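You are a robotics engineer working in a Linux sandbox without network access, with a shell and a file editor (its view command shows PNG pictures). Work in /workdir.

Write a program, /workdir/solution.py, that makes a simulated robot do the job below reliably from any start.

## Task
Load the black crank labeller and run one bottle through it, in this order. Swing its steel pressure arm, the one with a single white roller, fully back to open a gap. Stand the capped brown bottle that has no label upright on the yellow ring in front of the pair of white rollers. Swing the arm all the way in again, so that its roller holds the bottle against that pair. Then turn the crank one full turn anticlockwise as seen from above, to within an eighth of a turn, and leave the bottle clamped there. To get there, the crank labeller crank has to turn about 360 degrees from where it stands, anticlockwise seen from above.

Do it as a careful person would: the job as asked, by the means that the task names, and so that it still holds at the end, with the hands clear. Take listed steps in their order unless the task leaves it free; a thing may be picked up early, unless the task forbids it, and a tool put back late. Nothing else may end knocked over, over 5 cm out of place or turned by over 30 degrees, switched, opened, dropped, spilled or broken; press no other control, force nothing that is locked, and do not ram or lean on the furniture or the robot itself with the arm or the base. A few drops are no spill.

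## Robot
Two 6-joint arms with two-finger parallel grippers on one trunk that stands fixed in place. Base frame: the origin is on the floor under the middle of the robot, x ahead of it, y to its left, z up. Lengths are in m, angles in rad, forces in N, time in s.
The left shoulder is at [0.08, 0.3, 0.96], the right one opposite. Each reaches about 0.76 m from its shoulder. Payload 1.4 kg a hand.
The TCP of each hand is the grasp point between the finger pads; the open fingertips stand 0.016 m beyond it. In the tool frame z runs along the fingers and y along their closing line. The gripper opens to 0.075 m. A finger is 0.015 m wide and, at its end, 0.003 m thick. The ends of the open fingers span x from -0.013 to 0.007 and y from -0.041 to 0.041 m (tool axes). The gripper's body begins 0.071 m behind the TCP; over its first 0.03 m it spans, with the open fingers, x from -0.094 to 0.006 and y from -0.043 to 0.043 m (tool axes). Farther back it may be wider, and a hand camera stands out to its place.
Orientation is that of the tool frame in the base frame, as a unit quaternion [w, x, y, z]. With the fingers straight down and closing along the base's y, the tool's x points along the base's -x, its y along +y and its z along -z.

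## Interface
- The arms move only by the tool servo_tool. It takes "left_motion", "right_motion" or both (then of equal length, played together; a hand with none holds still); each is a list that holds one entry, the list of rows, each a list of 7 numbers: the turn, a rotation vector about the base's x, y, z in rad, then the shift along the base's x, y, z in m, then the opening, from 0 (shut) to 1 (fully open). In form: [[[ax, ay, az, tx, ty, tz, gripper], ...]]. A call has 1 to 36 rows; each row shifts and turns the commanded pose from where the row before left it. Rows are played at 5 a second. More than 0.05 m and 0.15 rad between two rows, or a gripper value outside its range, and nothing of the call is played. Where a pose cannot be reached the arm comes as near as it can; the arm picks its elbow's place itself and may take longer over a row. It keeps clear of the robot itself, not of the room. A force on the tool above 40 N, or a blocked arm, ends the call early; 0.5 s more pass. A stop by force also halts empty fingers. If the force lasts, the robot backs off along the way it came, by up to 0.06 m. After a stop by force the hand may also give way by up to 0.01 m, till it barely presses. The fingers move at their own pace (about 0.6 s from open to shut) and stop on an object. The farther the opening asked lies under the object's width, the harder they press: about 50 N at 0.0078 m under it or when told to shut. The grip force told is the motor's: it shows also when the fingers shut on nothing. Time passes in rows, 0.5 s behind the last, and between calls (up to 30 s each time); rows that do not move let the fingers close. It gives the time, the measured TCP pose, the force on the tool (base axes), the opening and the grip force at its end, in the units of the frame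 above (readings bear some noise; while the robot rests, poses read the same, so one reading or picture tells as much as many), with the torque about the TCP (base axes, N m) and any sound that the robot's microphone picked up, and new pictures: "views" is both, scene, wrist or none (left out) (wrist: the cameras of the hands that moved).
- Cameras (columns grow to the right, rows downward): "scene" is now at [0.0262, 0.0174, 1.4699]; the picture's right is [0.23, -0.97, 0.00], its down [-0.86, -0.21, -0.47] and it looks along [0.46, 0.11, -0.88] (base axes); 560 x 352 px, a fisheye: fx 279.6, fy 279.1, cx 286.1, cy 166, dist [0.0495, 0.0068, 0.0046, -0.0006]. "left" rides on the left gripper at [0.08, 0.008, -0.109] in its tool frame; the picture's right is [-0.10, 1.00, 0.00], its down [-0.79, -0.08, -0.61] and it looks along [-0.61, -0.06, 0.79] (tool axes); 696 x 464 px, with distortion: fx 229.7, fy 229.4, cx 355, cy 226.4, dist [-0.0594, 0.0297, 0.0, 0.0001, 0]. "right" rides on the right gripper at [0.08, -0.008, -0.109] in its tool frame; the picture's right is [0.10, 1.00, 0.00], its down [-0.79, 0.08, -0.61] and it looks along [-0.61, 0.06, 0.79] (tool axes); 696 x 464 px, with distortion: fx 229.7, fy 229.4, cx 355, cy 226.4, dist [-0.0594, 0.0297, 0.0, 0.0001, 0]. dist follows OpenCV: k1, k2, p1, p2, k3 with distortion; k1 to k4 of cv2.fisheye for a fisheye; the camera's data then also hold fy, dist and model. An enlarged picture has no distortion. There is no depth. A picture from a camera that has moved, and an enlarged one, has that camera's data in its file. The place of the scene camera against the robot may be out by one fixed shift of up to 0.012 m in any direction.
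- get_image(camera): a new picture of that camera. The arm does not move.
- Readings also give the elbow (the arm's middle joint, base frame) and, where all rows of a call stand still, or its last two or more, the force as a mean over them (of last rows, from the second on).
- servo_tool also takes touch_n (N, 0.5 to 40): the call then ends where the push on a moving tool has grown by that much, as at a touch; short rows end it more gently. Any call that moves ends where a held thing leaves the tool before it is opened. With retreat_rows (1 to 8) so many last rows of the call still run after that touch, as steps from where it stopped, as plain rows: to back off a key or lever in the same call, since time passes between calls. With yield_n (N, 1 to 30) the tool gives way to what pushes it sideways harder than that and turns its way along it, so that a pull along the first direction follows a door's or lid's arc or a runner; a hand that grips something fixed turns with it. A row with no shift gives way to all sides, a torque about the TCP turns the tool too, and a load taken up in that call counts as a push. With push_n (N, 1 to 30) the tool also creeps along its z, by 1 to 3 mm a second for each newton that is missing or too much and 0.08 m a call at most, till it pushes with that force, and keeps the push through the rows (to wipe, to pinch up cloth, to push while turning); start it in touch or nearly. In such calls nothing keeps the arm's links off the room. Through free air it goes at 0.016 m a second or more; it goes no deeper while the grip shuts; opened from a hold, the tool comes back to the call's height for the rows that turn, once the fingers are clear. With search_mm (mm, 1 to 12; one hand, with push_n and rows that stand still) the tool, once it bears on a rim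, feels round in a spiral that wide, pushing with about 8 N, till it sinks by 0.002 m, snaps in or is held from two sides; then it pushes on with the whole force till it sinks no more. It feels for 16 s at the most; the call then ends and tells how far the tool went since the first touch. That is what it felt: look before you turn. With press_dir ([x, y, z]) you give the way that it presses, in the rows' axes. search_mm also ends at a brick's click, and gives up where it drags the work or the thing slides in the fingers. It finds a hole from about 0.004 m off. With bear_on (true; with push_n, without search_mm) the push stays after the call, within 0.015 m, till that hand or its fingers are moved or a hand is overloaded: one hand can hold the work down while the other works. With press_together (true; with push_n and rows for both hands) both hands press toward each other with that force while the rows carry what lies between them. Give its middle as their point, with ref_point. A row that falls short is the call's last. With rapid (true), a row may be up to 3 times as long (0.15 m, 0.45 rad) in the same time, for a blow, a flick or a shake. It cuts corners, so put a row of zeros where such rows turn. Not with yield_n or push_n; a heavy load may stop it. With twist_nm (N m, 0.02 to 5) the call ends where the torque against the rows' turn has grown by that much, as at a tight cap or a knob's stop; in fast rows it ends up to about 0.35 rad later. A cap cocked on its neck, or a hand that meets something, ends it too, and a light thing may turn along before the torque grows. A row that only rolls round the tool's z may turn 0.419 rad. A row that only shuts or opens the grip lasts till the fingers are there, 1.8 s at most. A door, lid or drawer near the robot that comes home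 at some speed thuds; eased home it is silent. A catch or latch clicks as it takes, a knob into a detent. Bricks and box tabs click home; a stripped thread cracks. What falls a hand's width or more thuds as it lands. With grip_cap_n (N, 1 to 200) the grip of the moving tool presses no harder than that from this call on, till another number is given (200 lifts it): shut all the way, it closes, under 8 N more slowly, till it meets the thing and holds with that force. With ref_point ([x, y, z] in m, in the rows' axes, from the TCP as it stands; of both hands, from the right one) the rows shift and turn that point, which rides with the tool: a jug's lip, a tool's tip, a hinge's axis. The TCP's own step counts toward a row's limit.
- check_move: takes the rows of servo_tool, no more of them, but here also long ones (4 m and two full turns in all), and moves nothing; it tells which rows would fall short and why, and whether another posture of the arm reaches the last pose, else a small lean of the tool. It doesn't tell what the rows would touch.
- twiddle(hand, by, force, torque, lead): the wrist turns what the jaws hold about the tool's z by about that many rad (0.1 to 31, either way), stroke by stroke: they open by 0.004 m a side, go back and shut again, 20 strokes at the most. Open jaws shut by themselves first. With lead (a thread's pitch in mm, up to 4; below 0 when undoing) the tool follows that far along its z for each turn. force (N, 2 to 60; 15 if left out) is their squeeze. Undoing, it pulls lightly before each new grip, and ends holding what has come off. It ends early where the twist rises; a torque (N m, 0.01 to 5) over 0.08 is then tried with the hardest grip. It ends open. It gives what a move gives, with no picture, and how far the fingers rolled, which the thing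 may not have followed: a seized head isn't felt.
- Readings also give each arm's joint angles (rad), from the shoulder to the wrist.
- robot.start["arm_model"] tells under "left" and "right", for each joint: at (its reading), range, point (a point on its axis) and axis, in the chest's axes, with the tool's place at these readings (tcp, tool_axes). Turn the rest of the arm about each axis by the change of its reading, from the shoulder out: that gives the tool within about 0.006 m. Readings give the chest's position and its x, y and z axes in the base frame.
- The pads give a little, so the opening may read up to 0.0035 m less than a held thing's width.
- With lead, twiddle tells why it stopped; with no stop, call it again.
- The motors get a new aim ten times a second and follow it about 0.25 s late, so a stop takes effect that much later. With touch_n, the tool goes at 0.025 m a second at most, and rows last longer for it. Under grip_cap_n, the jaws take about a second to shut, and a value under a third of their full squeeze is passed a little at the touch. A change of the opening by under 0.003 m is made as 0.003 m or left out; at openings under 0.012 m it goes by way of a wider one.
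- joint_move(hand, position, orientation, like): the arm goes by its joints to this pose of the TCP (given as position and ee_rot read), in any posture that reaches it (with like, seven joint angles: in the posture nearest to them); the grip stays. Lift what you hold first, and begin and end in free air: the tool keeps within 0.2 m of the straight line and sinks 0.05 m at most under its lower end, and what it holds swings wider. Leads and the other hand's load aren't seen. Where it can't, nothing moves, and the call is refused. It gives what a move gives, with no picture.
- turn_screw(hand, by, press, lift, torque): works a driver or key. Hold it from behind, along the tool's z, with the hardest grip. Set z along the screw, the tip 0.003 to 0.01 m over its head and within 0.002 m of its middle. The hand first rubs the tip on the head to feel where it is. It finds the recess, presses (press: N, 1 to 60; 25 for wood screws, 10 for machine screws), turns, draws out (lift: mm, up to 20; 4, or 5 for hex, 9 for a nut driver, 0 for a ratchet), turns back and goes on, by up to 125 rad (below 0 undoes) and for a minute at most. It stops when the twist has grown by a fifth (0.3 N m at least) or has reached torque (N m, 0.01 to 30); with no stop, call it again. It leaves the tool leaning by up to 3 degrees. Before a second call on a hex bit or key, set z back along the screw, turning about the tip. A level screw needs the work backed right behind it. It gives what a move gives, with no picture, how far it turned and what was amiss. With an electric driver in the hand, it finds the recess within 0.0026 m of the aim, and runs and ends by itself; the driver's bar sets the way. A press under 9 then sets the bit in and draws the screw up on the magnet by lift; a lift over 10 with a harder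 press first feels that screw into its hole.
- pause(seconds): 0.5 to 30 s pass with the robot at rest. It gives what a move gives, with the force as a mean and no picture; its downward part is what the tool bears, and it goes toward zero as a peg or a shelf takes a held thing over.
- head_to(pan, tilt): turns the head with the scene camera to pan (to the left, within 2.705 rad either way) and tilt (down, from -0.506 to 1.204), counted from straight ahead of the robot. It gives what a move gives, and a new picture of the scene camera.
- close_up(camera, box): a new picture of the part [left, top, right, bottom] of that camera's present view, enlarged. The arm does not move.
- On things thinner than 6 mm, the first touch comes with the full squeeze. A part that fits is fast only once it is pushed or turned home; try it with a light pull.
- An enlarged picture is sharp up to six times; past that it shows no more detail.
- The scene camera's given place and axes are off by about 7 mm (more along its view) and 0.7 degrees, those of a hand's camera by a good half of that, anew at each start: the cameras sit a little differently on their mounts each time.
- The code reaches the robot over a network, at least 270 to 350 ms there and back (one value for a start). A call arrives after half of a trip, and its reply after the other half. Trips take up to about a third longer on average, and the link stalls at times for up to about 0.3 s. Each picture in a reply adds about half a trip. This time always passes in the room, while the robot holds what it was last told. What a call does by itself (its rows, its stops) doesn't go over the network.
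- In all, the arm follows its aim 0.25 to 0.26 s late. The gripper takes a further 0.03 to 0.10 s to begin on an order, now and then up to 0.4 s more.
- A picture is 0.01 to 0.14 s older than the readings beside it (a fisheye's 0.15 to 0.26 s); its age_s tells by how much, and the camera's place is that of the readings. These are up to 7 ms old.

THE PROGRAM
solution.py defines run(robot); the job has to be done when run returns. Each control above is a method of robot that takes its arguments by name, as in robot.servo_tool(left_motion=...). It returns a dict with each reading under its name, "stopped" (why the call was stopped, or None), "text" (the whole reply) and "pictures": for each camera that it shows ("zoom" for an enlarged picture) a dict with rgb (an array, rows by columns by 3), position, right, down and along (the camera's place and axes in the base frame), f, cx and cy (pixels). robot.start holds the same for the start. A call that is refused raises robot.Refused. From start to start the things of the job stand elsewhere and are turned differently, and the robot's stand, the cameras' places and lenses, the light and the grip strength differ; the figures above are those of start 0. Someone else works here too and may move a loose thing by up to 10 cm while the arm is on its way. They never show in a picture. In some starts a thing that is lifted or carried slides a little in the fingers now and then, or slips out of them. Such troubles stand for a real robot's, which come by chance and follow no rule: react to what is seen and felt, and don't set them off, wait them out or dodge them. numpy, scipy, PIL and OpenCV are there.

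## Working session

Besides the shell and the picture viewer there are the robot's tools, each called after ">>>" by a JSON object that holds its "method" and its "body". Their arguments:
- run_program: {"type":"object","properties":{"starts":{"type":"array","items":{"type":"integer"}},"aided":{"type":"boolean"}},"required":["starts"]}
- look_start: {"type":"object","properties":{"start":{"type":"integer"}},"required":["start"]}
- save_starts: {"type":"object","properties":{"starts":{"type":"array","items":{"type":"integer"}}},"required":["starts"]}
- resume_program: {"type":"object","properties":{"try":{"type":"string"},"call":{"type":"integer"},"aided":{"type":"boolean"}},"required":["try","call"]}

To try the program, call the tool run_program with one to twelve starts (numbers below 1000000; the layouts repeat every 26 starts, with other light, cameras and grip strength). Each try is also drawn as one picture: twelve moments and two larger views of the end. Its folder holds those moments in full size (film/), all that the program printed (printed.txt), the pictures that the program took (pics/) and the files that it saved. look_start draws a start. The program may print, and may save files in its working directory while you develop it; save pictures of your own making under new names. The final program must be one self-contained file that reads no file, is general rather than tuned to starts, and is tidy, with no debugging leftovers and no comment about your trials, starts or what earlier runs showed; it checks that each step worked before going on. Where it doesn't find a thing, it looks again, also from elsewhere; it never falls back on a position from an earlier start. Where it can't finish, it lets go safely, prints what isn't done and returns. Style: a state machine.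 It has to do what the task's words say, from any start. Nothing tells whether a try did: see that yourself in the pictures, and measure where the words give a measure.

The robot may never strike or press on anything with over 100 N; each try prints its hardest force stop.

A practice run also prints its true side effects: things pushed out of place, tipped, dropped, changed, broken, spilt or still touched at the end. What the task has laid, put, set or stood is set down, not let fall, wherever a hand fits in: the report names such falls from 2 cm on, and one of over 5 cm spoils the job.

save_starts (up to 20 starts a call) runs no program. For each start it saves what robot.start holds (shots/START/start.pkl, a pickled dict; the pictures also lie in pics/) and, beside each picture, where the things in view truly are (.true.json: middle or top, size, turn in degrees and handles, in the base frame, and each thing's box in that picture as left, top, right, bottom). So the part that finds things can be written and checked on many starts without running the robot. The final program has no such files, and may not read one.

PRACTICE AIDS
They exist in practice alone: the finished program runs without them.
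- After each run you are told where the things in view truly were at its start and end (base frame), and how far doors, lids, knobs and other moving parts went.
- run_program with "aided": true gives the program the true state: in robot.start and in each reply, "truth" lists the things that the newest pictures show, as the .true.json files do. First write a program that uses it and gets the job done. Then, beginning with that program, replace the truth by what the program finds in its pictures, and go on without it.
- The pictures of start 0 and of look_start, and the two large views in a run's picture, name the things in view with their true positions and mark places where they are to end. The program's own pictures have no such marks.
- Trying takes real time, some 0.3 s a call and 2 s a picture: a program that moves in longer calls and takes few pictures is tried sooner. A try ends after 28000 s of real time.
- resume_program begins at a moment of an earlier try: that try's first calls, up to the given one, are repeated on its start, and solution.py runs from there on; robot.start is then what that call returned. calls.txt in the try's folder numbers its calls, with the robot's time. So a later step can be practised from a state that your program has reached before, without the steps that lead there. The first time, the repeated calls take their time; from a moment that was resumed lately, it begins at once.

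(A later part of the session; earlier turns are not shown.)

```bash
cd /workdir && cat src/p6.py
```

```text
# ---------------------------------------------------------------- the job

LOOKOUT = {"left": pose([-0.2, 0.03, 0.19], tool_axes(-20 * DEG, 45 * DEG)),
           "right": pose([-0.12, -0.29, 0.21], tool_axes(20 * DEG, 30 * DEG))}
PARKING = {"left": pose([-0.27, 0.2, 0.2], tool_axes(0, 55 * DEG)),
           "right": pose([-0.27, -0.46, 0.22], tool_axes(10 * DEG, 55 * DEG))}
HEAD_POSES = [(0.0, 0.8), (-0.4, 0.85), (0.4, 0.85), (0.0, 1.05), (0.0, 0.55)]

RING, RING_YAW = np.array([-0.001, 0.0, 0.0]), -28 * DEG
BENCH = np.array([-0.1, -0.1, TABLE])
BESIDE_DECK = np.array([-0.115, -0.11, TABLE + 0.022])
CAP_GRIP, BOTTLE_WEIGHT = 0.0885, 1.5

# Strokes on the crank, in degrees from the direction in which the right arm reaches for it: the crank's
# angle at start and end, the hand's yaw at start and end, and whether the hand pushes instead of gripping.
# On the far side it has to lie on its side and push, or its camera would meet the gearbox.
STROKES = [(-182, -117, -28, 20, False), (-117, -58, -18, 15, False), (-58, 56, -20, 20, True),
           (56, 110, -16, 26, False), (110, 178, -28, 26, False)]


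class Job:
    """The state machine. Each state is a method that gives the next state, or None when the work ends."""

    def __init__(self, robot):
        self.robot = robot
        self.labeller = self.left = self.right = self.working = None
        self.arm, self.crank = PressureArm(), Crank()
        self.crank_goal = None
        self.bottle = None  # the place of its foot while it stands
        self.held = None  # its frame in the tool frame while it is held
        self.to_do = ["swing the pressure arm back", "stand the bottle on the ring",
                      "swing the pressure arm in", "turn the crank"]
        self.steps_done = 0
        self.visits = Counter()

    def run(self):
        limits = {self.inspect: 30, self.inspect_crank: 20, self.turn_crank: 14, self.pick: 10, self.recover: 10}
        state = self.find_labeller
        while state:
            self.visits[state] += 1
            if self.visits[state] > limits.get(state, 6):
                state = self.give_up
            try:
                state = state()
            except (Hitch, self.robot.Refused) as hitch:
                print("Hitch:", hitch)
                state = self.recover
        left_over = self.to_do[self.steps_done:]
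        print("Not done: " + "; ".join(left_over) if left_over else "Done: the bottle is clamped and the crank turned.")

    # looking

    def scene(self, head):
        return View(self.robot.head_to(pan=head[0], tilt=head[1])["pictures"]["scene"])

    def register(self, hand, view, lever=None):
        """Correct the hand's pose, and a lever's angle, by the labeller in its view. Tells whether it showed."""
        now = hand.now
        foot = now @ self.held if self.held is not None else None if self.bottle is None else pose(self.bottle)
        in_front = [] if foot is None else [Cylinder(foot, BOTTLE_RADIUS + 0.001, 0, CAP_TOP, DARK)]

        def model(x):
            return nudged(now, x) @ hand.mount, FIXED_PARTS + (lever.parts(lever.angle + x[6]) if lever else []), in_front

        fit = Fit(view, model, np.zeros(7), block_diag(hand.pose_doubt(), spread(0.002 / lever.radius if lever else 1)),
                  15000 if hand.doubt is hand.FIRST_DOUBT else 3000)
        if fit.quality < 0.3:
            return False
        hand.learn(nudged(now, fit.x), fit.cov[:6, :6])
        if lever:
            lever.angle += fit.x[6]
        return True

    def survey(self, hand, lever):
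        """Look over the labeller with a hand's camera and measure a lever's angle. Gives the view."""
        self.working = hand
        for shift in ([0, 0, 0], [-0.03, 0.03, 0.02], [-0.03, -0.03, 0.0]):
            hand.travel(pose(shift) @ LOOKOUT[hand.side])
            view = hand.look()
            angle = spot_lever(view, hand.camera, lever) if self.register(hand, view) else None
            if angle is not None:
                lever.angle = angle
                self.register(hand, view, lever)
                return view
            hand.doubt = hand.FIRST_DOUBT
        raise Hitch(f"the {hand.side} hand's camera does not find the labeller")

    def obstacles(self):
        return FIXED_PARTS + self.arm.parts(self.arm.angle)

    # states: deciding

    def find_labeller(self):
        for head in HEAD_POSES:
            fit = spot_labeller(self.scene(head))
            if fit.quality > 0.35:
                self.labeller = labeller_frame(fit.x)
                self.left, self.right = (Hand(self.robot, side, self.labeller) for side in ("left", "right"))
                return self.inspect
        print("The labeller is nowhere to be seen.")
        return None

    def inspect(self):
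        """See how far the loading has got, and go on from there."""
        view = GlassView(self.survey(self.left, self.arm))
        self.bottle = view.standing_bottle(self.left.camera, RING, 0.08, self.obstacles(), 0.001)
        is_back = self.arm.angle > self.arm.BACK - 2 * DEG
        on_ring = self.bottle is not None and np.linalg.norm((self.bottle - RING)[:2]) < (0.006 if is_back else 0.012)
        if not on_ring:
            self.steps_done = int(is_back)
            return self.find_bottle if is_back else self.open_arm
        if self.arm.angle > self.arm.CLAMPING + 2.5 * DEG:
            self.steps_done = 2
            return self.close_arm
        self.left.travel(PARKING["left"])
        if self.crank_goal is not None and self.crank.angle > self.crank_goal - 12 * DEG:
            self.steps_done = 4
            return None
        self.steps_done = 3
        self.right.travel(PARKING["right"])
        return self.inspect_crank

    # states: the pressure arm

    def open_arm(self):
        return self.swing_arm(self.arm.BACK)

    def close_arm(self):
        return self.swing_arm(self.arm.CLAMPING)

    def swing_arm(self, goal):
        hand, arm = self.left, self.arm

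        def on_post(angle):
            return pose(arm.handle(angle, 0.072), tool_axes(angle - 30 * DEG, 55 * DEG))

        hand.travel(backed(on_post(arm.angle), 0.07))
        self.register(hand, hand.look(), arm)
        hand.move(on_post(arm.angle), step=0.02)
        hand.settle(on_post(arm.angle))
        hand.grip(60)
        if not 0.012 < hand.width < 0.026:
            raise Hitch("the fingers missed the pressure arm's handle")
        hand.drive(arm, on_post, goal, stride=8 * DEG, limit=25.0)
        hand.open()
        hand.withdraw(0.07)
        return self.inspect

    # states: the bottle

    def find_bottle(self):
        if self.bottle is not None:
            return self.pick
        for head in HEAD_POSES:
            view = GlassView(self.scene(head))
            for centre, reach in ((BENCH, 0.6), (RING, 0.23)):
                self.bottle = view.standing_bottle(inv(self.labeller) @ view.pose, centre, reach, self.obstacles(),
                                                   among_others=True)
                if self.bottle is not None:
                    return self.pick
            self.left.travel(PARKING["left"])
        print("The bottle is nowhere to be seen standing.")
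        return self.give_up

    def pick(self):
        """Take the bottle by its cap, looking again at every stage since it may have been moved."""
        hand = self.left
        on_deck = self.bottle[2] > TABLE / 2
        level, yaw = (0.0, RING_YAW) if on_deck else (TABLE, hand.bearing(self.bottle))

        def on_cap(foot, yaw, pitch):
            return pose(foot + CAP_GRIP * UP, tool_axes(yaw, pitch))

        pitch = hand.steepest(lambda p: [on_cap(self.bottle, yaw, p), on_cap(RING + 0.06 * UP, RING_YAW, p)], 40 * DEG)
        for back, up in ((0.09, 0.05), (0.04, 0.0), (0.0, 0.0)):
            target = pose(up * UP) @ backed(on_cap(self.bottle, yaw, pitch), back)
            if up:
                hand.travel(target)
            else:
                hand.move(target, step=0.02)
                hand.settle(target)
            expected = self.bottle
            self.bottle = GlassView(hand.look()).standing_bottle(hand.camera, np.array([*expected[:2], level]), 0.13,
                                                                 self.obstacles(), 0.006)
            if self.bottle is None or np.linalg.norm(self.bottle - expected) > 0.025:
                if not up:
                    hand.withdraw(0.09 - back, 0.05)
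                return self.inspect if self.bottle is None else self.pick
        hand.settle(on_cap(self.bottle, yaw, pitch))
        hand.grip(40)
        held = inv(hand.now) @ pose(self.bottle, turn(yaw * UP))
        rim = GlassView(hand.look()).cap_rim(inv(held) @ hand.mount)
        if rim is None or abs(rim - CAP_LOW) > 0.005 or abs(hand.width - 2 * CAP_RADIUS) > 0.004:
            raise Hitch("the fingers missed the bottle's cap")
        self.held, hand.load = held, BOTTLE_WEIGHT
        return self.carry

    def holding(self, foot, yaw):
        """The hand's pose that has the held bottle upright at `foot`."""
        return pose(foot, turn(yaw * UP)) @ inv(self.held)

    def check_hold(self):
        """Make sure that the bottle is in the fingers, and measure how far it has slid. Gives the view."""
        view = self.left.look()
        if self.left.width < 0.018:
            self.held = None
            raise Hitch("the bottle has slipped from the fingers")
        rim = GlassView(view).cap_rim(inv(self.held) @ self.left.mount)
        if rim is not None:
            self.held = self.held @ pose((rim - CAP_LOW) * UP)
        return view

    def carry(self):
        """Bring the bottle over the ring, staying as low as the things on the way allow."""
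        hand = self.left
        foot = (hand.now @ self.held)[:3, 3]
        if np.linalg.norm(foot[:2]) > 0.09:
            hand.move(pose(max(BESIDE_DECK[2] + 0.005 - foot[2], 0) * UP) @ hand.now, step=0.01)
            self.check_hold()
            hand.move(self.holding(BESIDE_DECK, RING_YAW), step=0.02)
            self.check_hold()
            camera_height = (self.holding(RING, RING_YAW) @ hand.mount)[2, 3]
            height = max(0.05, self.arm.POST_TOP + 0.04 - camera_height)
            route = [[*BESIDE_DECK[:2], height], [-0.007, 0, height]]
        else:
            route = [[*foot[:2], 0.02], [-0.007, 0, 0.02]]
        hand.move(*(self.holding(point, RING_YAW) for point in route), step=0.02)
        self.register(hand, self.check_hold(), self.arm)
        return self.set_down

    def set_down(self):
        over = self.holding([-0.005, 0, 0.022], RING_YAW)
        self.left.move(over, step=0.01)
        self.left.settle(over, within=0.004)
        self.register(self.left, self.check_hold(), self.arm)
        self.release(RING)
        return self.inspect

    def release(self, foot):
        """Lower the bottle at this place until it bears the hand, and let go."""
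        hand = self.left
        target = wanted = self.holding(foot, RING_YAW)
        for push in (0.5, 1.5, 2.5, 3.5, 4.5, 6, 8):
            hand.play([hand.command(target, -push * UP)], step=0.004)
            if gap(hand.aim, hand.read)[2] > 0.011:
                break
            target = pose(0.4 * gap(hand.now, wanted)[:3] * [1, 1, 0]) @ target
        self.bottle, self.held = (hand.now @ self.held)[:3, 3], None
        hand.play([hand.read], step=0.005)
        hand.open(0.045)
        hand.open()
        hand.withdraw(0.05, 0.05)

    # states: the crank

    def inspect_crank(self):
        self.survey(self.right, self.crank)
        if self.crank_goal is None:
            self.crank_goal = self.crank.angle + 360 * DEG
        if self.crank.angle < self.crank_goal - 12 * DEG:
            return self.turn_crank
        self.right.travel(PARKING["right"])
        return self.inspect

    def turn_crank(self):
        """One stroke."""
        hand, crank = self.right, self.crank
        ahead = hand.bearing(crank.pivot)
        at = ((crank.angle - ahead) / DEG + 194) % 360 - 194
        first, last, *yaws, pushing = next(stroke for stroke in STROKES if at < stroke[1] - 12 + 1e-6)
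        span = crank.angle + (np.array([first, last]) - at) * DEG
        goal = self.crank_goal if span[1] > self.crank_goal - 12 * DEG else span[1]

        def on_knob(angle, pitch):
            yaw = ahead + np.interp(angle, span, yaws) * DEG
            if pushing:
                flat = pose(crank.handle(angle, 0.168), tool_axes(yaw, pitch, 90 * DEG))
                return flat @ pose([-0.007 - crank.KNOB_RADIUS, 0, -0.004])
            return pose(crank.handle(angle, 0.163), tool_axes(yaw, pitch))

        pitch = hand.steepest(lambda p: [on_knob(a, p) for a in np.linspace(crank.angle, goal, 5)],
                              (5 if pushing else 20) * DEG)
        aside = pose([-0.018 if pushing else 0, 0, 0])
        if pushing:
            hand.grip(20)
        hand.travel(backed(on_knob(crank.angle, pitch) @ aside, 0.06))
        self.register(hand, hand.look(), crank)
        hand.move(on_knob(crank.angle, pitch) @ aside, step=0.02)
        hand.settle(on_knob(crank.angle, pitch) @ aside, within=0.004)
        if not pushing:
            hand.grip(20)
            if not 0.015 < hand.width < 0.03:
                raise Hitch("the fingers missed the crank's knob")
        hand.drive(crank, lambda angle: on_knob(angle, pitch), goal, stride=18 * DEG, limit=10.0)
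        if pushing:
            hand.move(on_knob(crank.angle, pitch) @ aside, step=0.015)
        else:
            hand.open()
        hand.withdraw(0.07)
        hand.opening = 1.0
        return self.inspect_crank

    # states: trouble

    def recover(self):
        """Get the working hand free, then look at things afresh."""
        hand = self.working
        if hand is None:
            return self.find_labeller
        if self.held is not None:
            self.check_hold()
            return self.carry
        hand.open()
        hand.withdraw(0.06, 0.04)
        return self.inspect_crank if hand is self.right else self.inspect

    def give_up(self):
        """Put down what is held and take the hands clear, as far as they go."""
        def put_down():
            if self.held is not None:
                over = self.holding([*BESIDE_DECK[:2], max((self.left.now @ self.held)[2, 3], 0.05)], RING_YAW)
                self.left.move(pose([0, 0, over[2, 3] - self.left.now[2, 3]]) @ self.left.now, over,
                               self.holding(BESIDE_DECK, RING_YAW), step=0.02)
                self.release([*BESIDE_DECK[:2], TABLE])

        def let_go():
            self.working.open()
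            self.working.withdraw(0.05, 0.04)

        def park():
            self.working.travel(PARKING[self.working.side])

        for step in (put_down, let_go, park) if self.working else ():
            try:
                step()
            except (Hitch, self.robot.Refused) as hitch:
                print("Hitch:", hitch)
        return None


def run(robot):
    Job(robot).run()
```

```bash
cd /workdir && cat src/p5.py src/p4.py
```

```text
# ---------------------------------------------------------------- the arms

class Hitch(Exception):
    """A step did not go as planned."""


class Chain:
    """An arm's kinematics."""

    def __init__(self, model, chest):
        self.used = [i for i, axis in enumerate(model["axis"]) if np.linalg.norm(axis) > 0.5]
        self.rest = np.array(model["at"])[self.used]
        self.low, self.high = np.array(model["range"], float)[self.used].T
        self.low[2] = 0.3  # the elbow short of straight
        self.points = apply(chest, np.array(model["point"])[self.used])
        self.axes = unit(np.array(model["axis"])[self.used]) @ chest[:3, :3].T
        self.tool = chest @ pose_from_axes(model["tcp"], model["tool_axes"])

    def forward(self, joints):
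        frame = np.eye(4)
        for point, axis, angle in zip(self.points, self.axes, joints - self.rest):
            axes = turn(axis * angle)
            frame = frame @ pose(point - axes @ point, axes)
        return frame @ self.tool

    def jacobian(self, joints):
        tool = self.forward(joints)
        return np.array([gap(tool, self.forward(joints + d)) for d in 1e-5 * np.eye(len(joints))]).T / 1e-5


class Hand:
    """One arm, worked in the labeller's frame.

    The readings are off by an offset in each joint and a shift of the whole arm. A Kalman filter
    learns both from what the hand's camera sees, so that poses given here are true ones.
    """

    STIFFNESS = np.array([90.0, 80.0, 80.0, 12.0, 12.0, 10.0])  # N m / rad
    FIRST_DOUBT = spread(*np.array([1.0, 1.3, 1.1, 3.5, 2.5, 2.5]) * DEG, 0.012, 0.012, 0.012)
    PLAY = spread(*[0.2 * DEG] * 6, *[0.0005] * 3)

    def __init__(self, robot, side, labeller):
        self.robot, self.side, self.labeller = robot, side, labeller
        start = robot.start
        chest = pose_from_axes(start["chest position"], start["chest axes"])
        self.chain = Chain(start["arm_model"][side], inv(labeller) @ chest)
        self.shoulder = self.chain.points[0]
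        self.note(start)
        self.aim, self.opening, self.load = self.read, 1.0, 0.0
        self.error, self.doubt = np.zeros(9), self.FIRST_DOUBT
        view = View(start["pictures"][side])
        self.given_mount = self.mount = inv(labeller @ self.read) @ view.pose
        self.mount_quality = 0.2
        self.calibrate(view)

    def note(self, reply):
        w, x, y, z = reply[self.side + "_ee_rot"]
        read = pose(reply[self.side + "_position"], Rotation.from_quat([x, y, z, w]).as_matrix())
        self.read = inv(self.labeller) @ read
        self.joints = np.array(reply[self.side + "_joint angles"])[self.chain.used]
        self.width = reply[self.side + "_width"]

    # where the hand truly is

    def calibrate(self, view):
        """Find how the camera sits on the hand from the outline of the open fingers."""
        fingers = finger_parts()
        fit = Fit(view, lambda x: (nudged(self.given_mount, x), fingers, []), np.zeros(6),
                  spread(*[0.0035] * 3, *[0.004] * 3))
        if fit.quality > self.mount_quality:
            self.mount, self.mount_quality = nudged(self.given_mount, fit.x), fit.quality

    def placed(self, joints):
        return pose(self.error[6:]) @ self.chain.forward(joints + self.error[:6])

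    @property
    def now(self):
        return nudged(self.read, gap(self.chain.forward(self.joints), self.placed(self.joints)))

    @property
    def camera(self):
        return self.now @ self.mount

    def error_slopes(self):
        return np.hstack([self.chain.jacobian(self.joints + self.error[:6]), np.eye(6, 3)])

    def pose_doubt(self):
        slopes = self.error_slopes()
        return slopes @ self.doubt @ slopes.T

    def learn(self, seen, seen_doubt):
        """Take in the pose that a fit found, starting from `now` and `pose_doubt`."""
        before = self.pose_doubt()
        gain = self.doubt @ self.error_slopes().T @ np.linalg.inv(before)
        for _ in range(2):
            self.error = self.error + gain @ gap(self.now, seen)
        self.doubt = self.doubt - gain @ (before - seen_doubt) @ gain.T + self.PLAY

    # planning

    def solve(self, target):
        """Joint readings that bring the hand to a pose, and by how much they miss it."""
        low, high = self.chain.low, self.chain.high
        found = least_squares(lambda q: gap(self.placed(q), target) * [1, 1, 1, 0.2, 0.2, 0.2],
                              np.clip(self.joints, low + 0.01, high - 0.01), bounds=(low, high), max_nfev=40)
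        return found.x, np.linalg.norm(found.fun)

    def steepest(self, poses_at, most):
        """The steepest pitch at which it gets to all of poses_at(pitch) with some bend of the elbow to spare."""
        for pitch in np.arange(most, 0, -3 * DEG):
            if all(miss < 0.001 and joints[2] > 0.62 for joints, miss in map(self.solve, poses_at(pitch))):
                return pitch
        return 0.0

    def bearing(self, point):
        return np.arctan2(point[1] - self.shoulder[1], point[0] - self.shoulder[0])

    def command(self, target, force=(0, 0, 0)):
        """The pose to ask for, so that the soft joints exert `force` when the hand is at `target`."""
        joints = self.solve(target)[0]
        joints = joints + self.chain.jacobian(joints)[:3].T @ (force + self.load * UP) / self.STIFFNESS
        return self.chain.forward(np.clip(joints, self.chain.low, self.chain.high))

    def compliance(self, direction):
        return np.sum((self.chain.jacobian(self.joints)[:3].T @ direction) ** 2 / self.STIFFNESS)

    # moving

    def play(self, aims, step=0.03, rest=1, **options):
        """Move the commanded pose through `aims`, at most `step` a row."""
        rows, axes = [], self.labeller[:3, :3]
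        for aim in aims:
            move = gap(self.aim, aim)
            count = int(max(np.linalg.norm(move[:3]) / step, np.linalg.norm(move[3:]) / min(5 * step, 0.14))) + 1
            rows += [[*(axes @ move[3:] / count).tolist(), *(axes @ move[:3] / count).tolist(), self.opening]] * count
            self.aim = aim
        rows += [[0.0] * 6 + [self.opening]] * rest
        for first in range(0, len(rows), 36):
            reply = self.robot.servo_tool(**{self.side + "_motion": [rows[first:first + 36]]}, **options)
            self.note(reply)
            if reply["stopped"] or "out of reach" in reply["text"]:
                self.aim = self.read
                if aims:
                    raise Hitch(f"the {self.side} hand stopped: {reply['stopped'] or 'out of reach'}")
        return reply

    def move(self, *targets, step=0.03):
        """Go through the poses in straight lines."""
        self.play([self.command(target) for target in targets], step)

    def travel(self, target):
        """Go to a pose by the joints, which keeps them inside their ranges on the way."""
        first, last = np.clip(self.joints, self.chain.low, self.chain.high), self.solve(target)[0]
        count = int(np.abs(last - first).max() / 0.07) + 2
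        self.play([self.chain.forward(q) for q in np.linspace(first, last, count)[1:]], step=0.045)

    def settle(self, target, within=0.0025):
        """Work off what the joints' friction leaves of the way to a pose."""
        for _ in range(5):
            miss = target[:3, 3] - self.now[:3, 3]
            if np.linalg.norm(miss) < within:
                break
            self.play([pose(0.6 * miss) @ self.aim])

    def withdraw(self, back, up=0.0):
        away = backed(self.now, back)
        self.move(away, pose(up * UP) @ away, step=0.02)

    def drive(self, lever, path, goal, stride, limit):
        """Lead a lever along the hand poses path(angle) to the goal, leaning on it the harder the more it lags."""
        way, force = np.sign(goal - lever.angle), 2.0
        for _ in range(20):
            ahead = lever.angle + way * min(stride, way * (goal - lever.angle) + 0.15 * stride)
            self.play([self.command(path(angle), way * force * lever.tangent(angle))
                       for angle in np.linspace(lever.angle, ahead, 4)[1:]], rest=2)
            before, at, near = lever.angle, self.now[:2, 3], lever.angle + stride * np.linspace(-2, 4, 121) * way
            lever.angle = min(near, key=lambda angle: np.linalg.norm(path(angle)[:2, 3] - at))
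            if way * (goal - lever.angle) < 0.2 * stride or (force == limit and way * (lever.angle - before) < 0.1 * stride):
                break
            lag = way * (ahead - lever.angle) * lever.radius
            force = float(np.clip(force + 0.7 * lag / self.compliance(lever.tangent(lever.angle)), -0.3 * limit, limit))
        self.move(path(lever.angle), step=0.015)

    def grip(self, force):
        self.opening = 0.0
        self.play([], rest=3, grip_cap_n=force)

    def open(self, width=0.075):
        self.opening, self.load = width / 0.075, 0.0
        self.play([], rest=2)

    def look(self):
        """A view from the hand's camera with the gripper left out."""
        picture = self.play([], views="wrist")["pictures"][self.side]
        if self.width > 0.074 and self.mount_quality < 0.55:
            self.calibrate(View(picture))
        view = View(picture)
        for hull in gripper_hulls(self.width):
            view.hide(apply(inv(self.mount), hull))
        return view


# ---------------------------------------------------------------- finding the things

def labeller_frame(x):
    return pose(x[:3], turn(x[3] * UP))


def spot_labeller(view):
    """Search the bench in a view of the scene camera. Gives the fit of the labeller's place and yaw."""
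    def model(x):
        return inv(labeller_frame(x)) @ view.pose, FIXED_PARTS, []

    cells = [np.array([x, y, 0.93, 0.0]) for x in (0.45, 0.6, 0.75) for y in np.arange(-0.45, 0.5, 0.15)]
    found = sorted((search(view, model, cell, spread(0.05, 0.05, 0.03, 0.15)) for cell in cells), key=lambda f: -f[0])
    return max((Fit(view, model, x, spread(0.015, 0.015, 0.03, 0.08)) for _, x in found[:4]), key=lambda f: f.quality)


def spot_lever(view, camera, lever):
    """The angle at which a lever fits the view best, or None if it does not show."""
    angles = lever.candidates()
    scores = [Edges(view, lambda a: (camera, lever.parts(a), FIXED_PARTS), angle).quality(1.5) for angle in angles]
    return angles[np.argmax(scores)] if max(scores) > 0.2 else None


class GlassView(View):
    """A view in which brown glass, which mirrors the bench, is darkened so that it stands out."""

    def __init__(self, view):
        vars(self).update(vars(view), blurred={})
        rgb = cv2.GaussianBlur(view.rgb, (0, 0), 1.0) + 1
        r, g, b = np.moveaxis(rgb / np.median(rgb / rgb[..., 1:2], axis=(0, 1)).astype(np.float32), -1, 0)
        self.brown = np.clip(10 * (r - g - 0.7 * np.maximum(g - b, 0)) / (g + 25), 0, 1) * (view.hidden == 0)
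        self.rgb = view.rgb * (1 - 0.4 * self.brown[..., None])

    def facing(self, camera, feet, heights, sideways, radius):
        """Mean brownness of the side that upright cylinders at `feet` turn to the camera."""
        toward = unit((camera[:3, 3] - feet) * [1, 1, 0])
        points = [feet + z * UP + s * np.cross(UP, toward) + np.sqrt(max(radius ** 2 - s ** 2, 0)) * toward
                  for z in heights for s in sideways]
        return np.nan_to_num(sample(self.brown, self.project(apply(inv(camera), points)))).mean(axis=0)

    def glass(self, camera, feet):
        return self.facing(camera, feet, np.linspace(0.01, 0.07, 6), (-0.012, 0, 0.012), BOTTLE_RADIUS)

    def spots(self, camera, centre, reach):
        """Places round `centre`, at its height, where a brown bottle may stand; the likeliest first."""
        steps = np.arange(-reach, reach, 0.005)
        feet = np.stack(np.meshgrid(steps, steps, [0.0]), axis=-1)[:, :, 0] + centre
        score = (self.glass(camera, feet) - 0.7 * self.facing(camera, feet, (0.01, 0.03, 0.05, 0.07), (-0.026, 0.026), 0)
                 - 0.5 * self.facing(camera, feet, (-0.01, 0.088), (-0.006, 0, 0.006), CAP_RADIUS))
        peaks = (score == cv2.dilate(score, np.ones((15, 15)))) & (score > 0.15)
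        return feet[peaks][np.argsort(-score[peaks])]

    def standing_bottle(self, camera, centre, reach, obstacles, level_doubt=0.004, among_others=False):
        """The foot of the bottle, if it stands within reach of `centre` and at its height; else None.

        It has to be brown from foot to shoulder (no label) but not on top (a cap). Among other bottles,
        all of that has to show clearly.
        """
        def model(x):
            return camera, bottle_parts(pose(x[:3]), x[3]), obstacles

        for foot in self.spots(camera, centre, reach)[:4]:
            for doubt in (0.015, 0.006):
                fit = Fit(self, model, [*foot[:2], centre[2], 0], spread(doubt, doubt, level_doubt, 0.0007), 1000)
                foot = fit.x[:3]
            cap = Edges(self, lambda x: (camera, bottle_parts(pose(x))[1:], obstacles), foot)
            glass, top = self.glass(camera, foot), self.facing(camera, foot, (0.088, 0.093), (-0.005, 0, 0.005), 0.01)
            clear = min(fit.quality, glass, cap.quality()) > 0.38 if among_others else min(fit.quality, glass) > 0.28
            if clear and top < 0.4:
                return foot
        return None

    def cap_rim(self, camera):
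        """How high the cap's lower rim is in the frame of a bottle close before the camera; None if unseen."""
        rims = np.outer(np.arange(0.06, 0.088, 0.0005), UP)
        below, above = (self.facing(camera, rims, side * np.arange(0.0005, 0.006, 0.001), (-0.006, 0, 0.006), CAP_RADIUS)
                        for side in (-1, 1))
        return rims[np.argmax(below - above), 2] if np.max(below - above) > 0.45 else None
```

```bash
cd /workdir && cat src/p1.py src/p2.py src/p3.py; cat dev/wrap.py; cat dev/sm.py
```

```text
"""Load the crank labeller with the unlabelled bottle and turn its crank once.

Outline models of the labeller and the bottle are fitted to the camera pictures. The fits tell where
the things are, and also correct the arms' inexact readings. The left hand works the pressure arm and
the bottle, the right hand the crank. The state machine is the class Job at the end.
"""
from collections import Counter

import cv2
import numpy as np
from scipy.linalg import block_diag
from scipy.optimize import least_squares
from scipy.spatial.transform import Rotation

UP = np.array([0.0, 0.0, 1.0])
DEG = np.pi / 180
RANDOM = np.random.default_rng(0)


# ---------------------------------------------------------------- geometry

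def turn(vector):
    return cv2.Rodrigues(np.asarray(vector, float))[0]


def unit(v):
    return v / np.maximum(np.linalg.norm(v, axis=-1, keepdims=True), 1e-12)


def heading(angle):
    return np.array([np.cos(angle), np.sin(angle), 0.0])


def pose(position=(0, 0, 0), axes=np.eye(3)):
    frame = np.eye(4)
    frame[:3, :3], frame[:3, 3] = axes, position
    return frame


def pose_from_axes(position, axes):
    u, _, vt = np.linalg.svd(np.array(axes, float).T)
    return pose(position, u @ vt)


def inv(frame):
    return pose(-frame[:3, :3].T @ frame[:3, 3], frame[:3, :3].T)


def apply(frame, points):
    return np.asarray(points, float) @ frame[:3, :3].T + frame[:3, 3]


def nudged(frame, step):
    """The frame shifted by step[:3] and turned about its own origin by step[3:6]."""
    return pose(frame[:3, 3] + step[:3], turn(step[3:6]) @ frame[:3, :3])


def gap(a, b):
    """The step that nudges frame a into frame b."""
    return np.concatenate([b[:3, 3] - a[:3, 3], Rotation.from_matrix(b[:3, :3] @ a[:3, :3].T).as_rotvec()])


def tool_axes(yaw, pitch, roll=0.0):
    """Fingers pointing along yaw and pitch below the horizon; at roll 0 they close sideways."""
    level = np.array([[-np.sin(pitch), 0, np.cos(pitch)], [0, 1, 0], [-np.cos(pitch), 0, -np.sin(pitch)]])
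    return turn(yaw * UP) @ level @ turn(roll * UP)


def backed(tool, distance):
    return tool @ pose([0, 0, -distance])


def spread(*deviations):
    return np.diag(np.square(deviations))


# ---------------------------------------------------------------- fitting outlines to pictures

BRIGHT, DARK = 1, -1


def sample(image, px):
    """The image's values at any array of pixel positions; NaN outside of it."""
    flat = px.reshape(-1, 2).astype(np.float32)
    grid = np.concatenate([flat, np.zeros((-len(flat) % 2048, 2), np.float32)]).reshape(-1, 2048, 2)
    values = cv2.remap(image, grid, None, cv2.INTER_LINEAR, borderValue=np.nan)
    return values.ravel()[:len(flat)].reshape(px.shape[:-1])


class View:
    """A picture with its camera."""

    def __init__(self, picture):
        self.rgb = np.asarray(picture["rgb"], np.float32)
        self.pose = pose_from_axes(picture["position"], [picture[k] for k in ("right", "down", "along")])
        self.focal = np.array([picture["f"], picture.get("fy", picture["f"])], float)
        self.centre = np.array([picture["cx"], picture["cy"]], float)
        self.lens, self.dist = picture.get("model"), picture.get("dist")
        self.size = np.array(self.rgb.shape[1::-1])
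        self.hidden = np.zeros(self.rgb.shape[:2], np.uint8)
        self.blurred = {}

    def project(self, points):
        """Pixel positions of points given in the camera's own frame."""
        xy = points[..., :2] / np.maximum(points[..., 2:], 1e-3)
        r2 = np.sum(xy ** 2, axis=-1, keepdims=True)
        if self.lens == "fisheye":
            r = np.sqrt(r2) + 1e-9
            angle = np.arctan(r)
            xy = xy * angle / r * (1 + sum(k * angle ** (2 * i + 2) for i, k in enumerate(self.dist)))
        elif self.lens == "radial":
            k1, k2, _, _, k3 = self.dist
            r2 = np.minimum(r2, 5.0)
            xy = xy * (1 + k1 * r2 + k2 * r2 ** 2 + k3 * r2 ** 3)
        return xy * self.focal + self.centre

    def hide(self, points):
        """Leave out what lies behind the hull of these points of the camera's frame."""
        cv2.fillConvexPoly(self.hidden, cv2.convexHull(self.project(points).astype(np.int32)), 1)

    def grey(self, blur):
        if blur not in self.blurred:
            self.blurred[blur] = np.where(self.hidden, np.float32(np.nan),
                                          cv2.GaussianBlur(self.rgb.mean(axis=2), (0, 0), blur))
        return self.blurred[blur]


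class Cylinder:
    """An upright cylinder; `ends` names the rims that show: t(op), b(ottom)."""

    def __init__(self, frame, radius, low, high, tone, ends="tb", count=8):
        self.frame, self.radius, self.low, self.high = frame, radius, low, high
        self.tone, self.ends, self.count = tone, ends, count

    def outline(self, eye):
        facing = np.arctan2(eye[1], eye[0])
        half = np.arccos(min(self.radius / np.hypot(eye[0], eye[1]), 0.99))
        s = (np.arange(self.count) + 0.5) / self.count
        rows = []
        for side in (-1, 1):
            out = np.tile(heading(facing + side * half), (self.count, 1))
            z = self.low + (self.high - self.low) * (0.05 + 0.9 * s)
            rows.append((self.radius * out + np.outer(z, UP), np.tile(UP, (self.count, 1)), out))
        for end, z, up in (("t", self.high, 1), ("b", self.low, -1)):
            if end in self.ends:
                far = up * (eye[2] - z) > 0
                a = facing + far * np.pi + (np.pi - half if far else half) * 0.85 * (2 * s - 1)
                out = np.stack([np.cos(a), np.sin(a), 0 * a], axis=1)
                rows.append((self.radius * out + z * UP, out[:, [1, 0, 2]] * [-1, 1, 0], out + up * UP))
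        points, along, out = (np.concatenate(column) for column in zip(*rows))
        return points, along, out, np.ones(len(points), bool)

    def blocks(self, eye, rays):
        a = np.sum(rays[:, :2] ** 2, axis=1) + 1e-12
        b = rays[:, :2] @ eye[:2] / a
        root = b ** 2 - (eye[:2] @ eye[:2] - self.radius ** 2) / a
        width = np.sqrt(np.maximum(root, 0))
        t = (np.array([[self.low], [self.high]]) - eye[2]) / (rays[:, 2] + 1e-12)
        near, far = np.maximum(-b - width, t.min(axis=0)), np.minimum(-b + width, t.max(axis=0))
        return (root > 0) & (near < far) & (near < 0.99) & (far > 0)


class Block:
    """A box with rounded edges; its lowest edges show only with `floor`."""

    def __init__(self, frame, low, high, rounding, tone, count=8, floor=False):
        self.frame, self.low, self.high = frame, np.array(low, float), np.array(high, float)
        self.rounding, self.tone = rounding, tone
        ends = np.array([self.low + rounding, self.high - rounding])
        s = 0.05 + 0.9 * (np.arange(count) + 0.5) / count
        rows = []
        for k in np.flatnonzero(ends[1] - ends[0] > 0.012):
            i, j = (k + 1) % 3, (k + 2) % 3
            for a, b in np.ndindex(2, 2):
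                if floor or (2, 0) not in ((i, a), (j, b)):
                    points, faces = np.empty((count, 3)), np.zeros((count, 3))
                    points[:, i], points[:, j], points[:, k] = ends[a, i], ends[b, j], np.interp(s, (0, 1), ends[:, k])
                    faces[:, i], faces[:, j] = 2 * a - 1, 2 * b - 1
                    rows.append((points, np.tile(np.eye(3)[k], (count, 1)), faces))
        self.points, self.along, self.faces = (np.concatenate(column) for column in zip(*rows))

    def outline(self, eye):
        out = unit(np.cross(self.along, self.points - eye))
        out *= np.sign(np.sum(out * self.faces, axis=1, keepdims=True))
        return self.points + self.rounding * out, self.along, out, np.all(out * self.faces >= 0, axis=1)

    def blocks(self, eye, rays):
        inset = 0.3 * self.rounding
        t = (np.array([self.low + inset, self.high - inset])[:, None] - eye) / (rays + 1e-12)
        near, far = t.min(axis=0).max(axis=1), t.max(axis=0).min(axis=1)
        return (near < far) & (near < 0.99) & (far > 0)


class Wire:
    """An edge along a chain of corners; out(points) tells on which side the background lies."""

    def __init__(self, frame, corners, out, tone, count=1):
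        self.frame, self.tone = frame, tone
        corners, s = np.array(corners, float), (np.arange(count)[:, None, None] + 0.5) / count
        self.points = (corners[:-1] * (1 - s) + corners[1:] * s).reshape(-1, 3)
        self.along, self.out = np.tile(unit(np.diff(corners, axis=0)), (count, 1)), out(self.points)

    def outline(self, eye):
        return self.points, self.along, self.out, np.ones(len(self.points), bool)

    def blocks(self, eye, rays):
        return np.zeros(len(rays), bool)


def outlines(parts, camera):
    """Outline points of the parts as the camera sees them: place, direction, outer side, use, part."""
    rows = []
    for k, part in enumerate(parts):
        points, along, out, used = part.outline(apply(inv(part.frame), camera[:3, 3]))
        axes = part.frame[:3, :3].T
        rows.append((apply(part.frame, points), along @ axes, out @ axes, used, np.full(len(points), k)))
    return [np.concatenate(column) for column in zip(*rows)]


class Edges:
    """The edges that a model should show. model(x) gives the camera's pose, the parts, and what may hide them."""

    def __init__(self, view, model, x):
        self.view, self.model, self.x = view, model, x
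        camera, parts, obstacles = model(x)
        points, along, out, used, owner = outlines(parts, camera)
        eye, to_camera = camera[:3, 3], inv(camera)
        across = unit(np.cross(along, points - eye))
        across *= np.sign(np.sum(across * out, axis=1, keepdims=True))
        px, ahead, beside = (view.project(apply(to_camera, points + 1e-4 * d)) for d in (0, along, across))
        tangent = unit(ahead - px)
        normal = tangent[:, ::-1] * [1, -1]
        normal *= np.sign(np.sum(normal * (beside - px), axis=1, keepdims=True))
        used &= (apply(to_camera, points)[:, 2] > 0.03) & np.isfinite(sample(view.grey(0.7), px))
        for k, part in enumerate(parts + obstacles):
            to_part = inv(part.frame)
            used &= (owner == k) | ~part.blocks(apply(to_part, eye), (points - eye) @ to_part[:3, :3].T)
        self.used, self.px, self.normal, self.tangent = used, px[used], normal[used], tangent[used]
        self.tone = np.array([part.tone for part in parts])[owner[used]]

    def flow(self, directions):
        """How far the edge points move in the picture for a step along each column of `directions`."""
        moved = []
        for step in directions.T:
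            camera, parts, _ = self.model(self.x + 0.01 * step)
            moved.append(self.view.project(apply(inv(camera), outlines(parts, camera)[0][self.used])) - self.px)
        flow = 100 * np.stack(moved, axis=-1)
        size = np.abs(flow).max(axis=(1, 2))
        flow[size > 20 * np.percentile(size, 90)] = 0
        return flow

    def contrast(self, shifts, width=1.0):
        """Step in brightness across each edge at each of its shifts: in grey levels, and from -1 to 1."""
        grey, px = self.view.grey(0.7 * width), self.px[:, None] + shifts
        inner, outer = (sample(grey, px + side * width * self.normal[:, None]) for side in (-1, 1))
        step = self.tone[:, None] * (inner - outer)
        return np.nan_to_num(step), np.nan_to_num(step / (np.abs(step) + 3 + 0.08 * (inner + outer)))

    def match(self, reach):
        """Offset and strength of the best real edge within reach of each edge point."""
        d = np.arange(-reach - 0.5, reach + 0.75, 0.5)
        shifts = d[None, :, None] * self.normal[:, None]
        step, strength = np.mean([self.contrast(shifts + t * self.tangent[:, None]) for t in (-1.2, 0, 1.2)], axis=0)
        a, b, c = step[:, :-2], step[:, 1:-1], step[:, 2:]
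        merit = np.where((b >= a) & (b > c), strength[:, 1:-1], 0) * np.exp(-(d[1:-1] / reach) ** 2)
        n, best = np.arange(len(merit)), merit.argmax(axis=1)
        a, b, c = a[n, best], b[n, best], c[n, best]
        offset = d[best + 1] + 0.25 * np.clip((c - a) / np.maximum(2 * b - a - c, 1e-6), -1, 1)
        return offset, np.where(merit[n, best] > 0, strength[n, best + 1], 0)

    def quality(self, width=1.0):
        """Mean contrast along the outline."""
        return float(self.contrast(np.zeros(2), width)[1].sum() / max(len(self.px), 12)) if len(self.px) else 0.0


def search(view, model, mean, cov, count=3000):
    """Random search within the prior, narrowing round by round. Gives the score and the best guess."""
    edges, root = Edges(view, model, mean), np.linalg.cholesky(cov)
    if len(edges.px) < 12:
        return 0.0, mean
    flow = edges.flow(root)
    slopes = np.einsum("nkd,nk->nd", flow, edges.normal)
    stiffness = slopes.T @ slopes / len(slopes)
    guesses = 1.3 * RANDOM.normal(size=(count, len(mean)))
    for width in np.geomspace(np.clip(np.sqrt(np.trace(stiffness)) / 4, 1.5, 6), 1.2, 5):
        score = edges.contrast((flow @ guesses.T).transpose(0, 2, 1), width)[1].mean(axis=0)
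        score -= 0.004 * np.sum(guesses ** 2, axis=1)
        best = guesses[np.argsort(-score)[:25]]
        scatter = np.linalg.inv(4 * np.eye(len(mean)) + stiffness * len(mean) / width ** 2)
        guesses = np.concatenate([best, np.repeat(best, 40, axis=0) +
                                  RANDOM.multivariate_normal(0 * mean, scatter, 1000)])
    return score.max(), mean + root @ best[0]


class Fit:
    """The model's parameters x that best explain a view, given their prior mean and covariance."""

    def __init__(self, view, model, mean, cov, count=3000):
        mean, root = np.array(mean, float), np.linalg.cholesky(cov)
        self.x, self.cov = search(view, model, mean, cov, count)[1], cov
        for reach in (6, 4, 3, 2, 2):
            edges = Edges(view, model, self.x)
            if len(edges.px) < 12:
                break
            offset, strength = edges.match(reach)
            slopes, step = np.einsum("nkd,nk->nd", edges.flow(root), edges.normal), 0 * mean
            for scale in reach * np.array([1, 0.5, 0.3, 0.25]):
                weighted = slopes.T * strength ** 2 / (1 + ((offset - slopes @ step) / scale) ** 2)
                information = weighted @ slopes + np.eye(len(mean))
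                step = np.linalg.solve(information, weighted @ offset - np.linalg.solve(root, self.x - mean))
            self.x, self.cov = self.x + root @ step, root @ np.linalg.inv(information) @ root.T
        self.edges = Edges(view, model, self.x)
        self.quality = self.edges.quality()


# ---------------------------------------------------------------- the things, by their shapes
# The labeller's frame has its origin in the middle of the yellow ring and x toward the roller pair.

TABLE = -0.03
BOTTLE_RADIUS, CAP_RADIUS, CAP_LOW, CAP_TOP = 0.0195, 0.014, 0.078, 0.094

# Roller pair, label reel with its plate, both rims of the ring, gearbox, name plate, deck.
FIXED_PARTS = [
    Cylinder(pose([0.028, 0.02, 0]), 0.012, 0.002, 0.055, BRIGHT),
    Cylinder(pose([0.028, -0.02, 0]), 0.012, 0.002, 0.055, BRIGHT),
    Cylinder(pose([0.155, 0.05, 0]), 0.0523, 0.015, 0.0627, BRIGHT, "t", 10),
    Cylinder(pose([0.155, 0.05, 0]), 0.0653, 0.0107, 0.0127, BRIGHT, "b", 14),
    Wire(pose(), [0.022 * heading(a * 15 * DEG) for a in range(25)], lambda p: p, BRIGHT),
    Wire(pose(), [0.0196 * heading(a * 15 * DEG) for a in range(25)], lambda p: -p, BRIGHT),
    Block(pose(), [-0.0195, -0.2095, -0.01], [0.1005, -0.1205, 0.1003], 0.009, DARK),
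    Block(pose(), [-0.0202, -0.2053, 0.0331], [-0.0197, -0.1283, 0.0573], 0, BRIGHT, floor=True),
    Block(pose(), [-0.0695, -0.2195, TABLE], [0.2297, 0.1395, 0], 0.005, DARK, count=12)]


class Lever:
    """A part that turns about an upright axis. At angle 0 its handle lies in the direction `zero`."""

    pivot = radius = zero = angle = None

    def handle(self, angle, height=0.0):
        return self.pivot + self.radius * heading(angle + self.zero) + height * UP

    def tangent(self, angle):
        return heading(angle + self.zero + 90 * DEG)


class PressureArm(Lever):
    """Its angle is 0 when it is all the way in, and BACK when it is fully back."""

    pivot, radius, zero = np.array([-0.05, -0.085, 0.0]), 0.16, 90 * DEG
    BACK, CLAMPING, POST_TOP = 50 * DEG, 2.6 * DEG, 0.0916

    def candidates(self):
        return np.arange(-1, 52) * DEG

    def parts(self, angle):
        arm = pose(self.pivot, turn(angle * UP))
        return [Cylinder(arm @ pose([0.028, 0.085, 0]), 0.011, 0.0245, 0.0555, BRIGHT, count=6),
                Cylinder(pose(self.handle(angle)), 0.009, 0.025, self.POST_TOP, DARK, "t"),
                Block(arm, [-0.007, 0.01, 0.014], [0.007, 0.15, 0.0233], 0.001, BRIGHT, floor=True)]


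class Crank(Lever):
    """Its angle is counted on, anticlockwise, past full turns."""

    pivot, radius, zero = np.array([0.04, -0.165, 0.0]), 0.055, 0.0
    KNOB_RADIUS = 0.0116

    def candidates(self):
        return np.arange(-180, 180, 2) * DEG if self.angle is None else self.angle + np.arange(-30, 25) * DEG

    def parts(self, angle):
        knob = pose(self.handle(angle))
        return [Cylinder(knob, self.KNOB_RADIUS, 0.14, 0.1855, DARK, "t", 10),
                Cylinder(knob, 0.008, 0.124, 0.127, DARK, "b", 5)]


def bottle_parts(foot, slimming=0.0):
    """The glass mirrors its surroundings at the very edge, so it looks more or less slimmer than it is."""
    return [Cylinder(foot, 0.0175 - slimming, 0.0015, 0.064, DARK, "b", 14),
            Cylinder(foot, CAP_RADIUS, CAP_LOW, CAP_TOP, DARK, "t", 10)]


def finger_parts():
    """The outline of the open fingers as the hand's camera sees it, in the tool frame."""
    chains = [([[0.0076, 0.0397, 0.0115], [0.0076, 0.0441, -0.0135], [0.0076, 0.0594, -0.05]], [0, 1, 0], 10),
              ([[-0.0109, 0.0375, 0.0095], [-0.0393, 0.0375, -0.0325]], [-1, 0, 0], 14),
              ([[0.0076, 0.0385, 0.0125], [0.0076, 0.0398, 0.0125]], [0, 0, 1], 3)]
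    return [Wire(pose(), np.multiply(corners, mirror), lambda p: 0 * p + np.multiply(out, mirror), DARK, count)
            for corners, out, count in chains for mirror in ([1, 1, 1], [1, -1, 1])]


def gripper_hulls(width):
    """Hulls round the two fingers and the gripper's body, in the tool frame."""
    finger = np.array([[0.009, -0.002, 0.015], [0.009, 0.005, 0.015], [-0.012, -0.002, 0.013], [0.009, 0.026, -0.05],
                       [0.009, 0.026, -0.07], [-0.06, -0.002, -0.06]]) + [0, width / 2, 0]
    body = np.array([[0.009, 0.06, -0.058], [0.02, 0.06, -0.11], [-0.06, 0.05, -0.08]])
    return [finger, finger * [1, -1, 1], np.concatenate([body, body * [1, -1, 1]])]


# ---- dev logging
import pickle, time, os, traceback
from PIL import Image, ImageDraw
np.set_printoptions(precision=1, suppress=True, linewidth=200)
DEBUG = open('debug.txt', 'w')
def dbg(*a): print(*a, file=DEBUG, flush=True)
DEV = dict(truth={}, n=0, job=None, views=[], t=0)
def _note_truth(r):
    DEV['t'] = r.get('time_s', DEV['t'])
    for t in r.get('truth') or []: DEV['truth'][t['name']] = t
def _truth():
    T = DEV['truth']
    if not T: return ''
    o = np.array(T.get('labeller cradle', {}).get('top', [0, 0, 0])); b = T.get('unlabelled full bottle')
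    s = 'TRUE arm %.1f crank %.1f' % (50 - T.get('crank labeller pressure arm', {}).get('now', 999), T.get('crank labeller crank', {}).get('now', 999) - 90)
    if b: s += f" bottle {(np.array(b['centre']) - o - [0, 0, .045]) * 1e3} tilt {b.get('tilt')}"
    return s
_play = Hand.play
def play(self, aims, step=0.03, rest=1, **o):
    try:
        r = _play(self, aims, step, rest, **o)
    except Hitch as h:
        dbg('   HITCH', h, 'at', self.now[:3, 3] * 1e3, 'w', self.width, DEV.get('text', '')[-600:]); raise
    if aims or 'views' not in o:
        dbg('   ', self.side[0], 't %.0f' % r['time_s'], 'at', self.now[:3, 3] * 1e3, 'lag', gap(self.aim, self.read)[:3] * 1e3, '%.1fdeg' % (np.linalg.norm(gap(self.aim, self.read)[3:]) / DEG), 'F', np.array(r[self.side + '_contact_force']), 'w %.1f' % (self.width * 1e3), 'elb %.2f' % self.joints[2])
    return r
Hand.play = play
def _draw(e, text):
    v = e.view; rgb = (255 * (np.clip(v.rgb, 0, 255) / 255) ** .7).astype(np.uint8)
    rgb[v.hidden > 0, 2] = np.minimum(rgb[v.hidden > 0, 2].astype(int) + 40, 255)
    im = np.ascontiguousarray(rgb)
    if len(e.px):
        off, st = e.match(2)
        for p, s, o in zip(e.px, st, off):
            cv2.circle(im, (int(p[0] * 16), int(p[1] * 16)), 14, (0, 255, 0) if s > .25 and abs(o) < .8 else (255, 255, 0) if s > .25 else (255, 0, 0), -1, cv2.LINE_AA, 4)
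    im = Image.fromarray(im)
    if v.size[0] == 696: im = im.rotate(180)
    ImageDraw.Draw(im).text((4, 4), text, fill=(255, 0, 0))
    DEV['n'] += 1; im.save('f%03d.jpg' % DEV['n'], quality=88)
    return DEV['n']
_fit = Fit.__init__
def fit(self, *a, **k):
    _fit(self, *a, **k); DEV['fit'] = self
Fit.__init__ = fit
_reg = Job.register
def reg(self, hand, view, lever=None):
    ok = _reg(self, hand, view, lever); f = DEV['fit']
    n = _draw(f.edges, 'reg q %.2f' % f.quality)
    dbg(f'  f{n} REG', hand.side[0], 'OK' if ok else 'FAIL', 'q %.2f n %d' % (f.quality, len(f.edges.px)), 'step', f.x[:3] * 1e3, f.x[3:] / DEG, 'angle %.1f' % (lever.angle / DEG) if lever else '', _truth())
    return ok
Job.register = reg
_sb = GlassView.standing_bottle
def sb(self, camera, centre, reach, *a, **k):
    DEV['fit'] = None; r = _sb(self, camera, centre, reach, *a, **k); f = DEV['fit']
    n = _draw(f.edges, 'bottle') if f else 0
    dbg(f'  f{n} STANDING', None if r is None else r * 1e3, 'q %.2f brown %.2f slim %.1f' % (f.quality, self.glass(camera, f.x[:3]), f.x[3] * 1e3) if f else 'no spot', _truth())
    return r
GlassView.standing_bottle = sb
_hb = GlassView.cap_rim
def hb(self, camera):
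    r = _hb(self, camera); j = DEV['job']; P = j.left.mount @ inv(camera) @ pose(((r or CAP_LOW) - CAP_LOW) * UP); W = j.left.now @ P
    n = _draw(Edges(self, lambda x: (j.left.mount, bottle_parts(P), []), 0), 'held')
    dbg(f'  f{n} HELD', r and 'slid %.1f' % ((CAP_LOW - r) * 1e3), 'w %.1f' % (j.left.width * 1e3), 'tcp', inv(P)[:3, 3] * 1e3, 'foot', W[:3, 3] * 1e3, 'tilt', W[:2, 2] / DEG, _truth())
    return r
GlassView.cap_rim = hb
_steep = Hand.steepest
def steep(self, *a):
    p = _steep(self, *a); dbg('  pitch %.0f' % (p / DEG)); return p
Hand.steepest = steep
_drive = Hand.drive
def drive(self, lever, path, goal, **k):
    dbg('  drive %.0f -> %.0f' % (lever.angle / DEG, goal / DEG)); _drive(self, lever, path, goal, **k); dbg('  drove to %.1f' % (lever.angle / DEG))
Hand.drive = drive
def _state(name):
    f = getattr(Job, name)
    def g(self):
        dbg('STATE', name, 't %.0f' % DEV['t']); return f(self)
    setattr(Job, name, g)
for _n in 'find_labeller inspect open_arm close_arm find_bottle pick carry set_down inspect_crank turn_crank recover give_up'.split(): _state(_n)
class Spy:
    def __init__(s, robot): s.r, s.start, s.Refused = robot, robot.start, robot.Refused
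    def __getattr__(s, n):
        def call(**k):
            r = getattr(s.r, n)(**k); _note_truth(r); DEV['text'] = '|'.join(l for l in r['text'].split('\n') if ': [' not in l)
            if 'sound' in r['text'] or 'heard' in r['text']: dbg('    SOUND', [l for l in r['text'].split('\n') if 'sound' in l or 'heard' in l])
            return r
        return call
def run(robot):
    _note_truth(robot.start); DEV['job'] = job = Job(Spy(robot))
    try: job.run()
    except Exception: dbg(traceback.format_exc()); raise
import sys,glob,re
# one line a run: states, slides, hitches
for d in sorted(glob.glob('/workdir/runs/'+sys.argv[1]+'_*'),key=lambda d:int(d.split('start')[1])):
    L=open(d+'/debug.txt').read().split('\n'); o=[]
    short=dict(find_labeller='',inspect='',open_arm='O',close_arm='C',find_bottle='F',pick='P',carry='c',set_down='s',inspect_crank='',turn_crank='t',recover='[R]',give_up='[GIVEUP]')
    for l in L:
        if l.startswith('STATE'): o.append(short.get(l.split()[1],'['+l.split()[1]+']'))
        elif 'HELD' in l:
            m=re.search(r'slid (\S+)',l)
            if not m: o.append('(rim?)')
            elif abs(float(m[1]))>1.6: o.append(f'(slid {m[1]})')
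        elif 'HITCH' in l: o.append('(H:'+l.split('stopped:')[1][:40]+')')
        elif 'FAIL' in l: o.append('(regfail)')
        elif 'SOUND' in l and 'click' not in l: o.append('('+l.split('heard:')[-1][:20]+')')
        elif 'Traceback' in l: o.append('CRASH')
    print(d.split('_')[-1],''.join(o))
```

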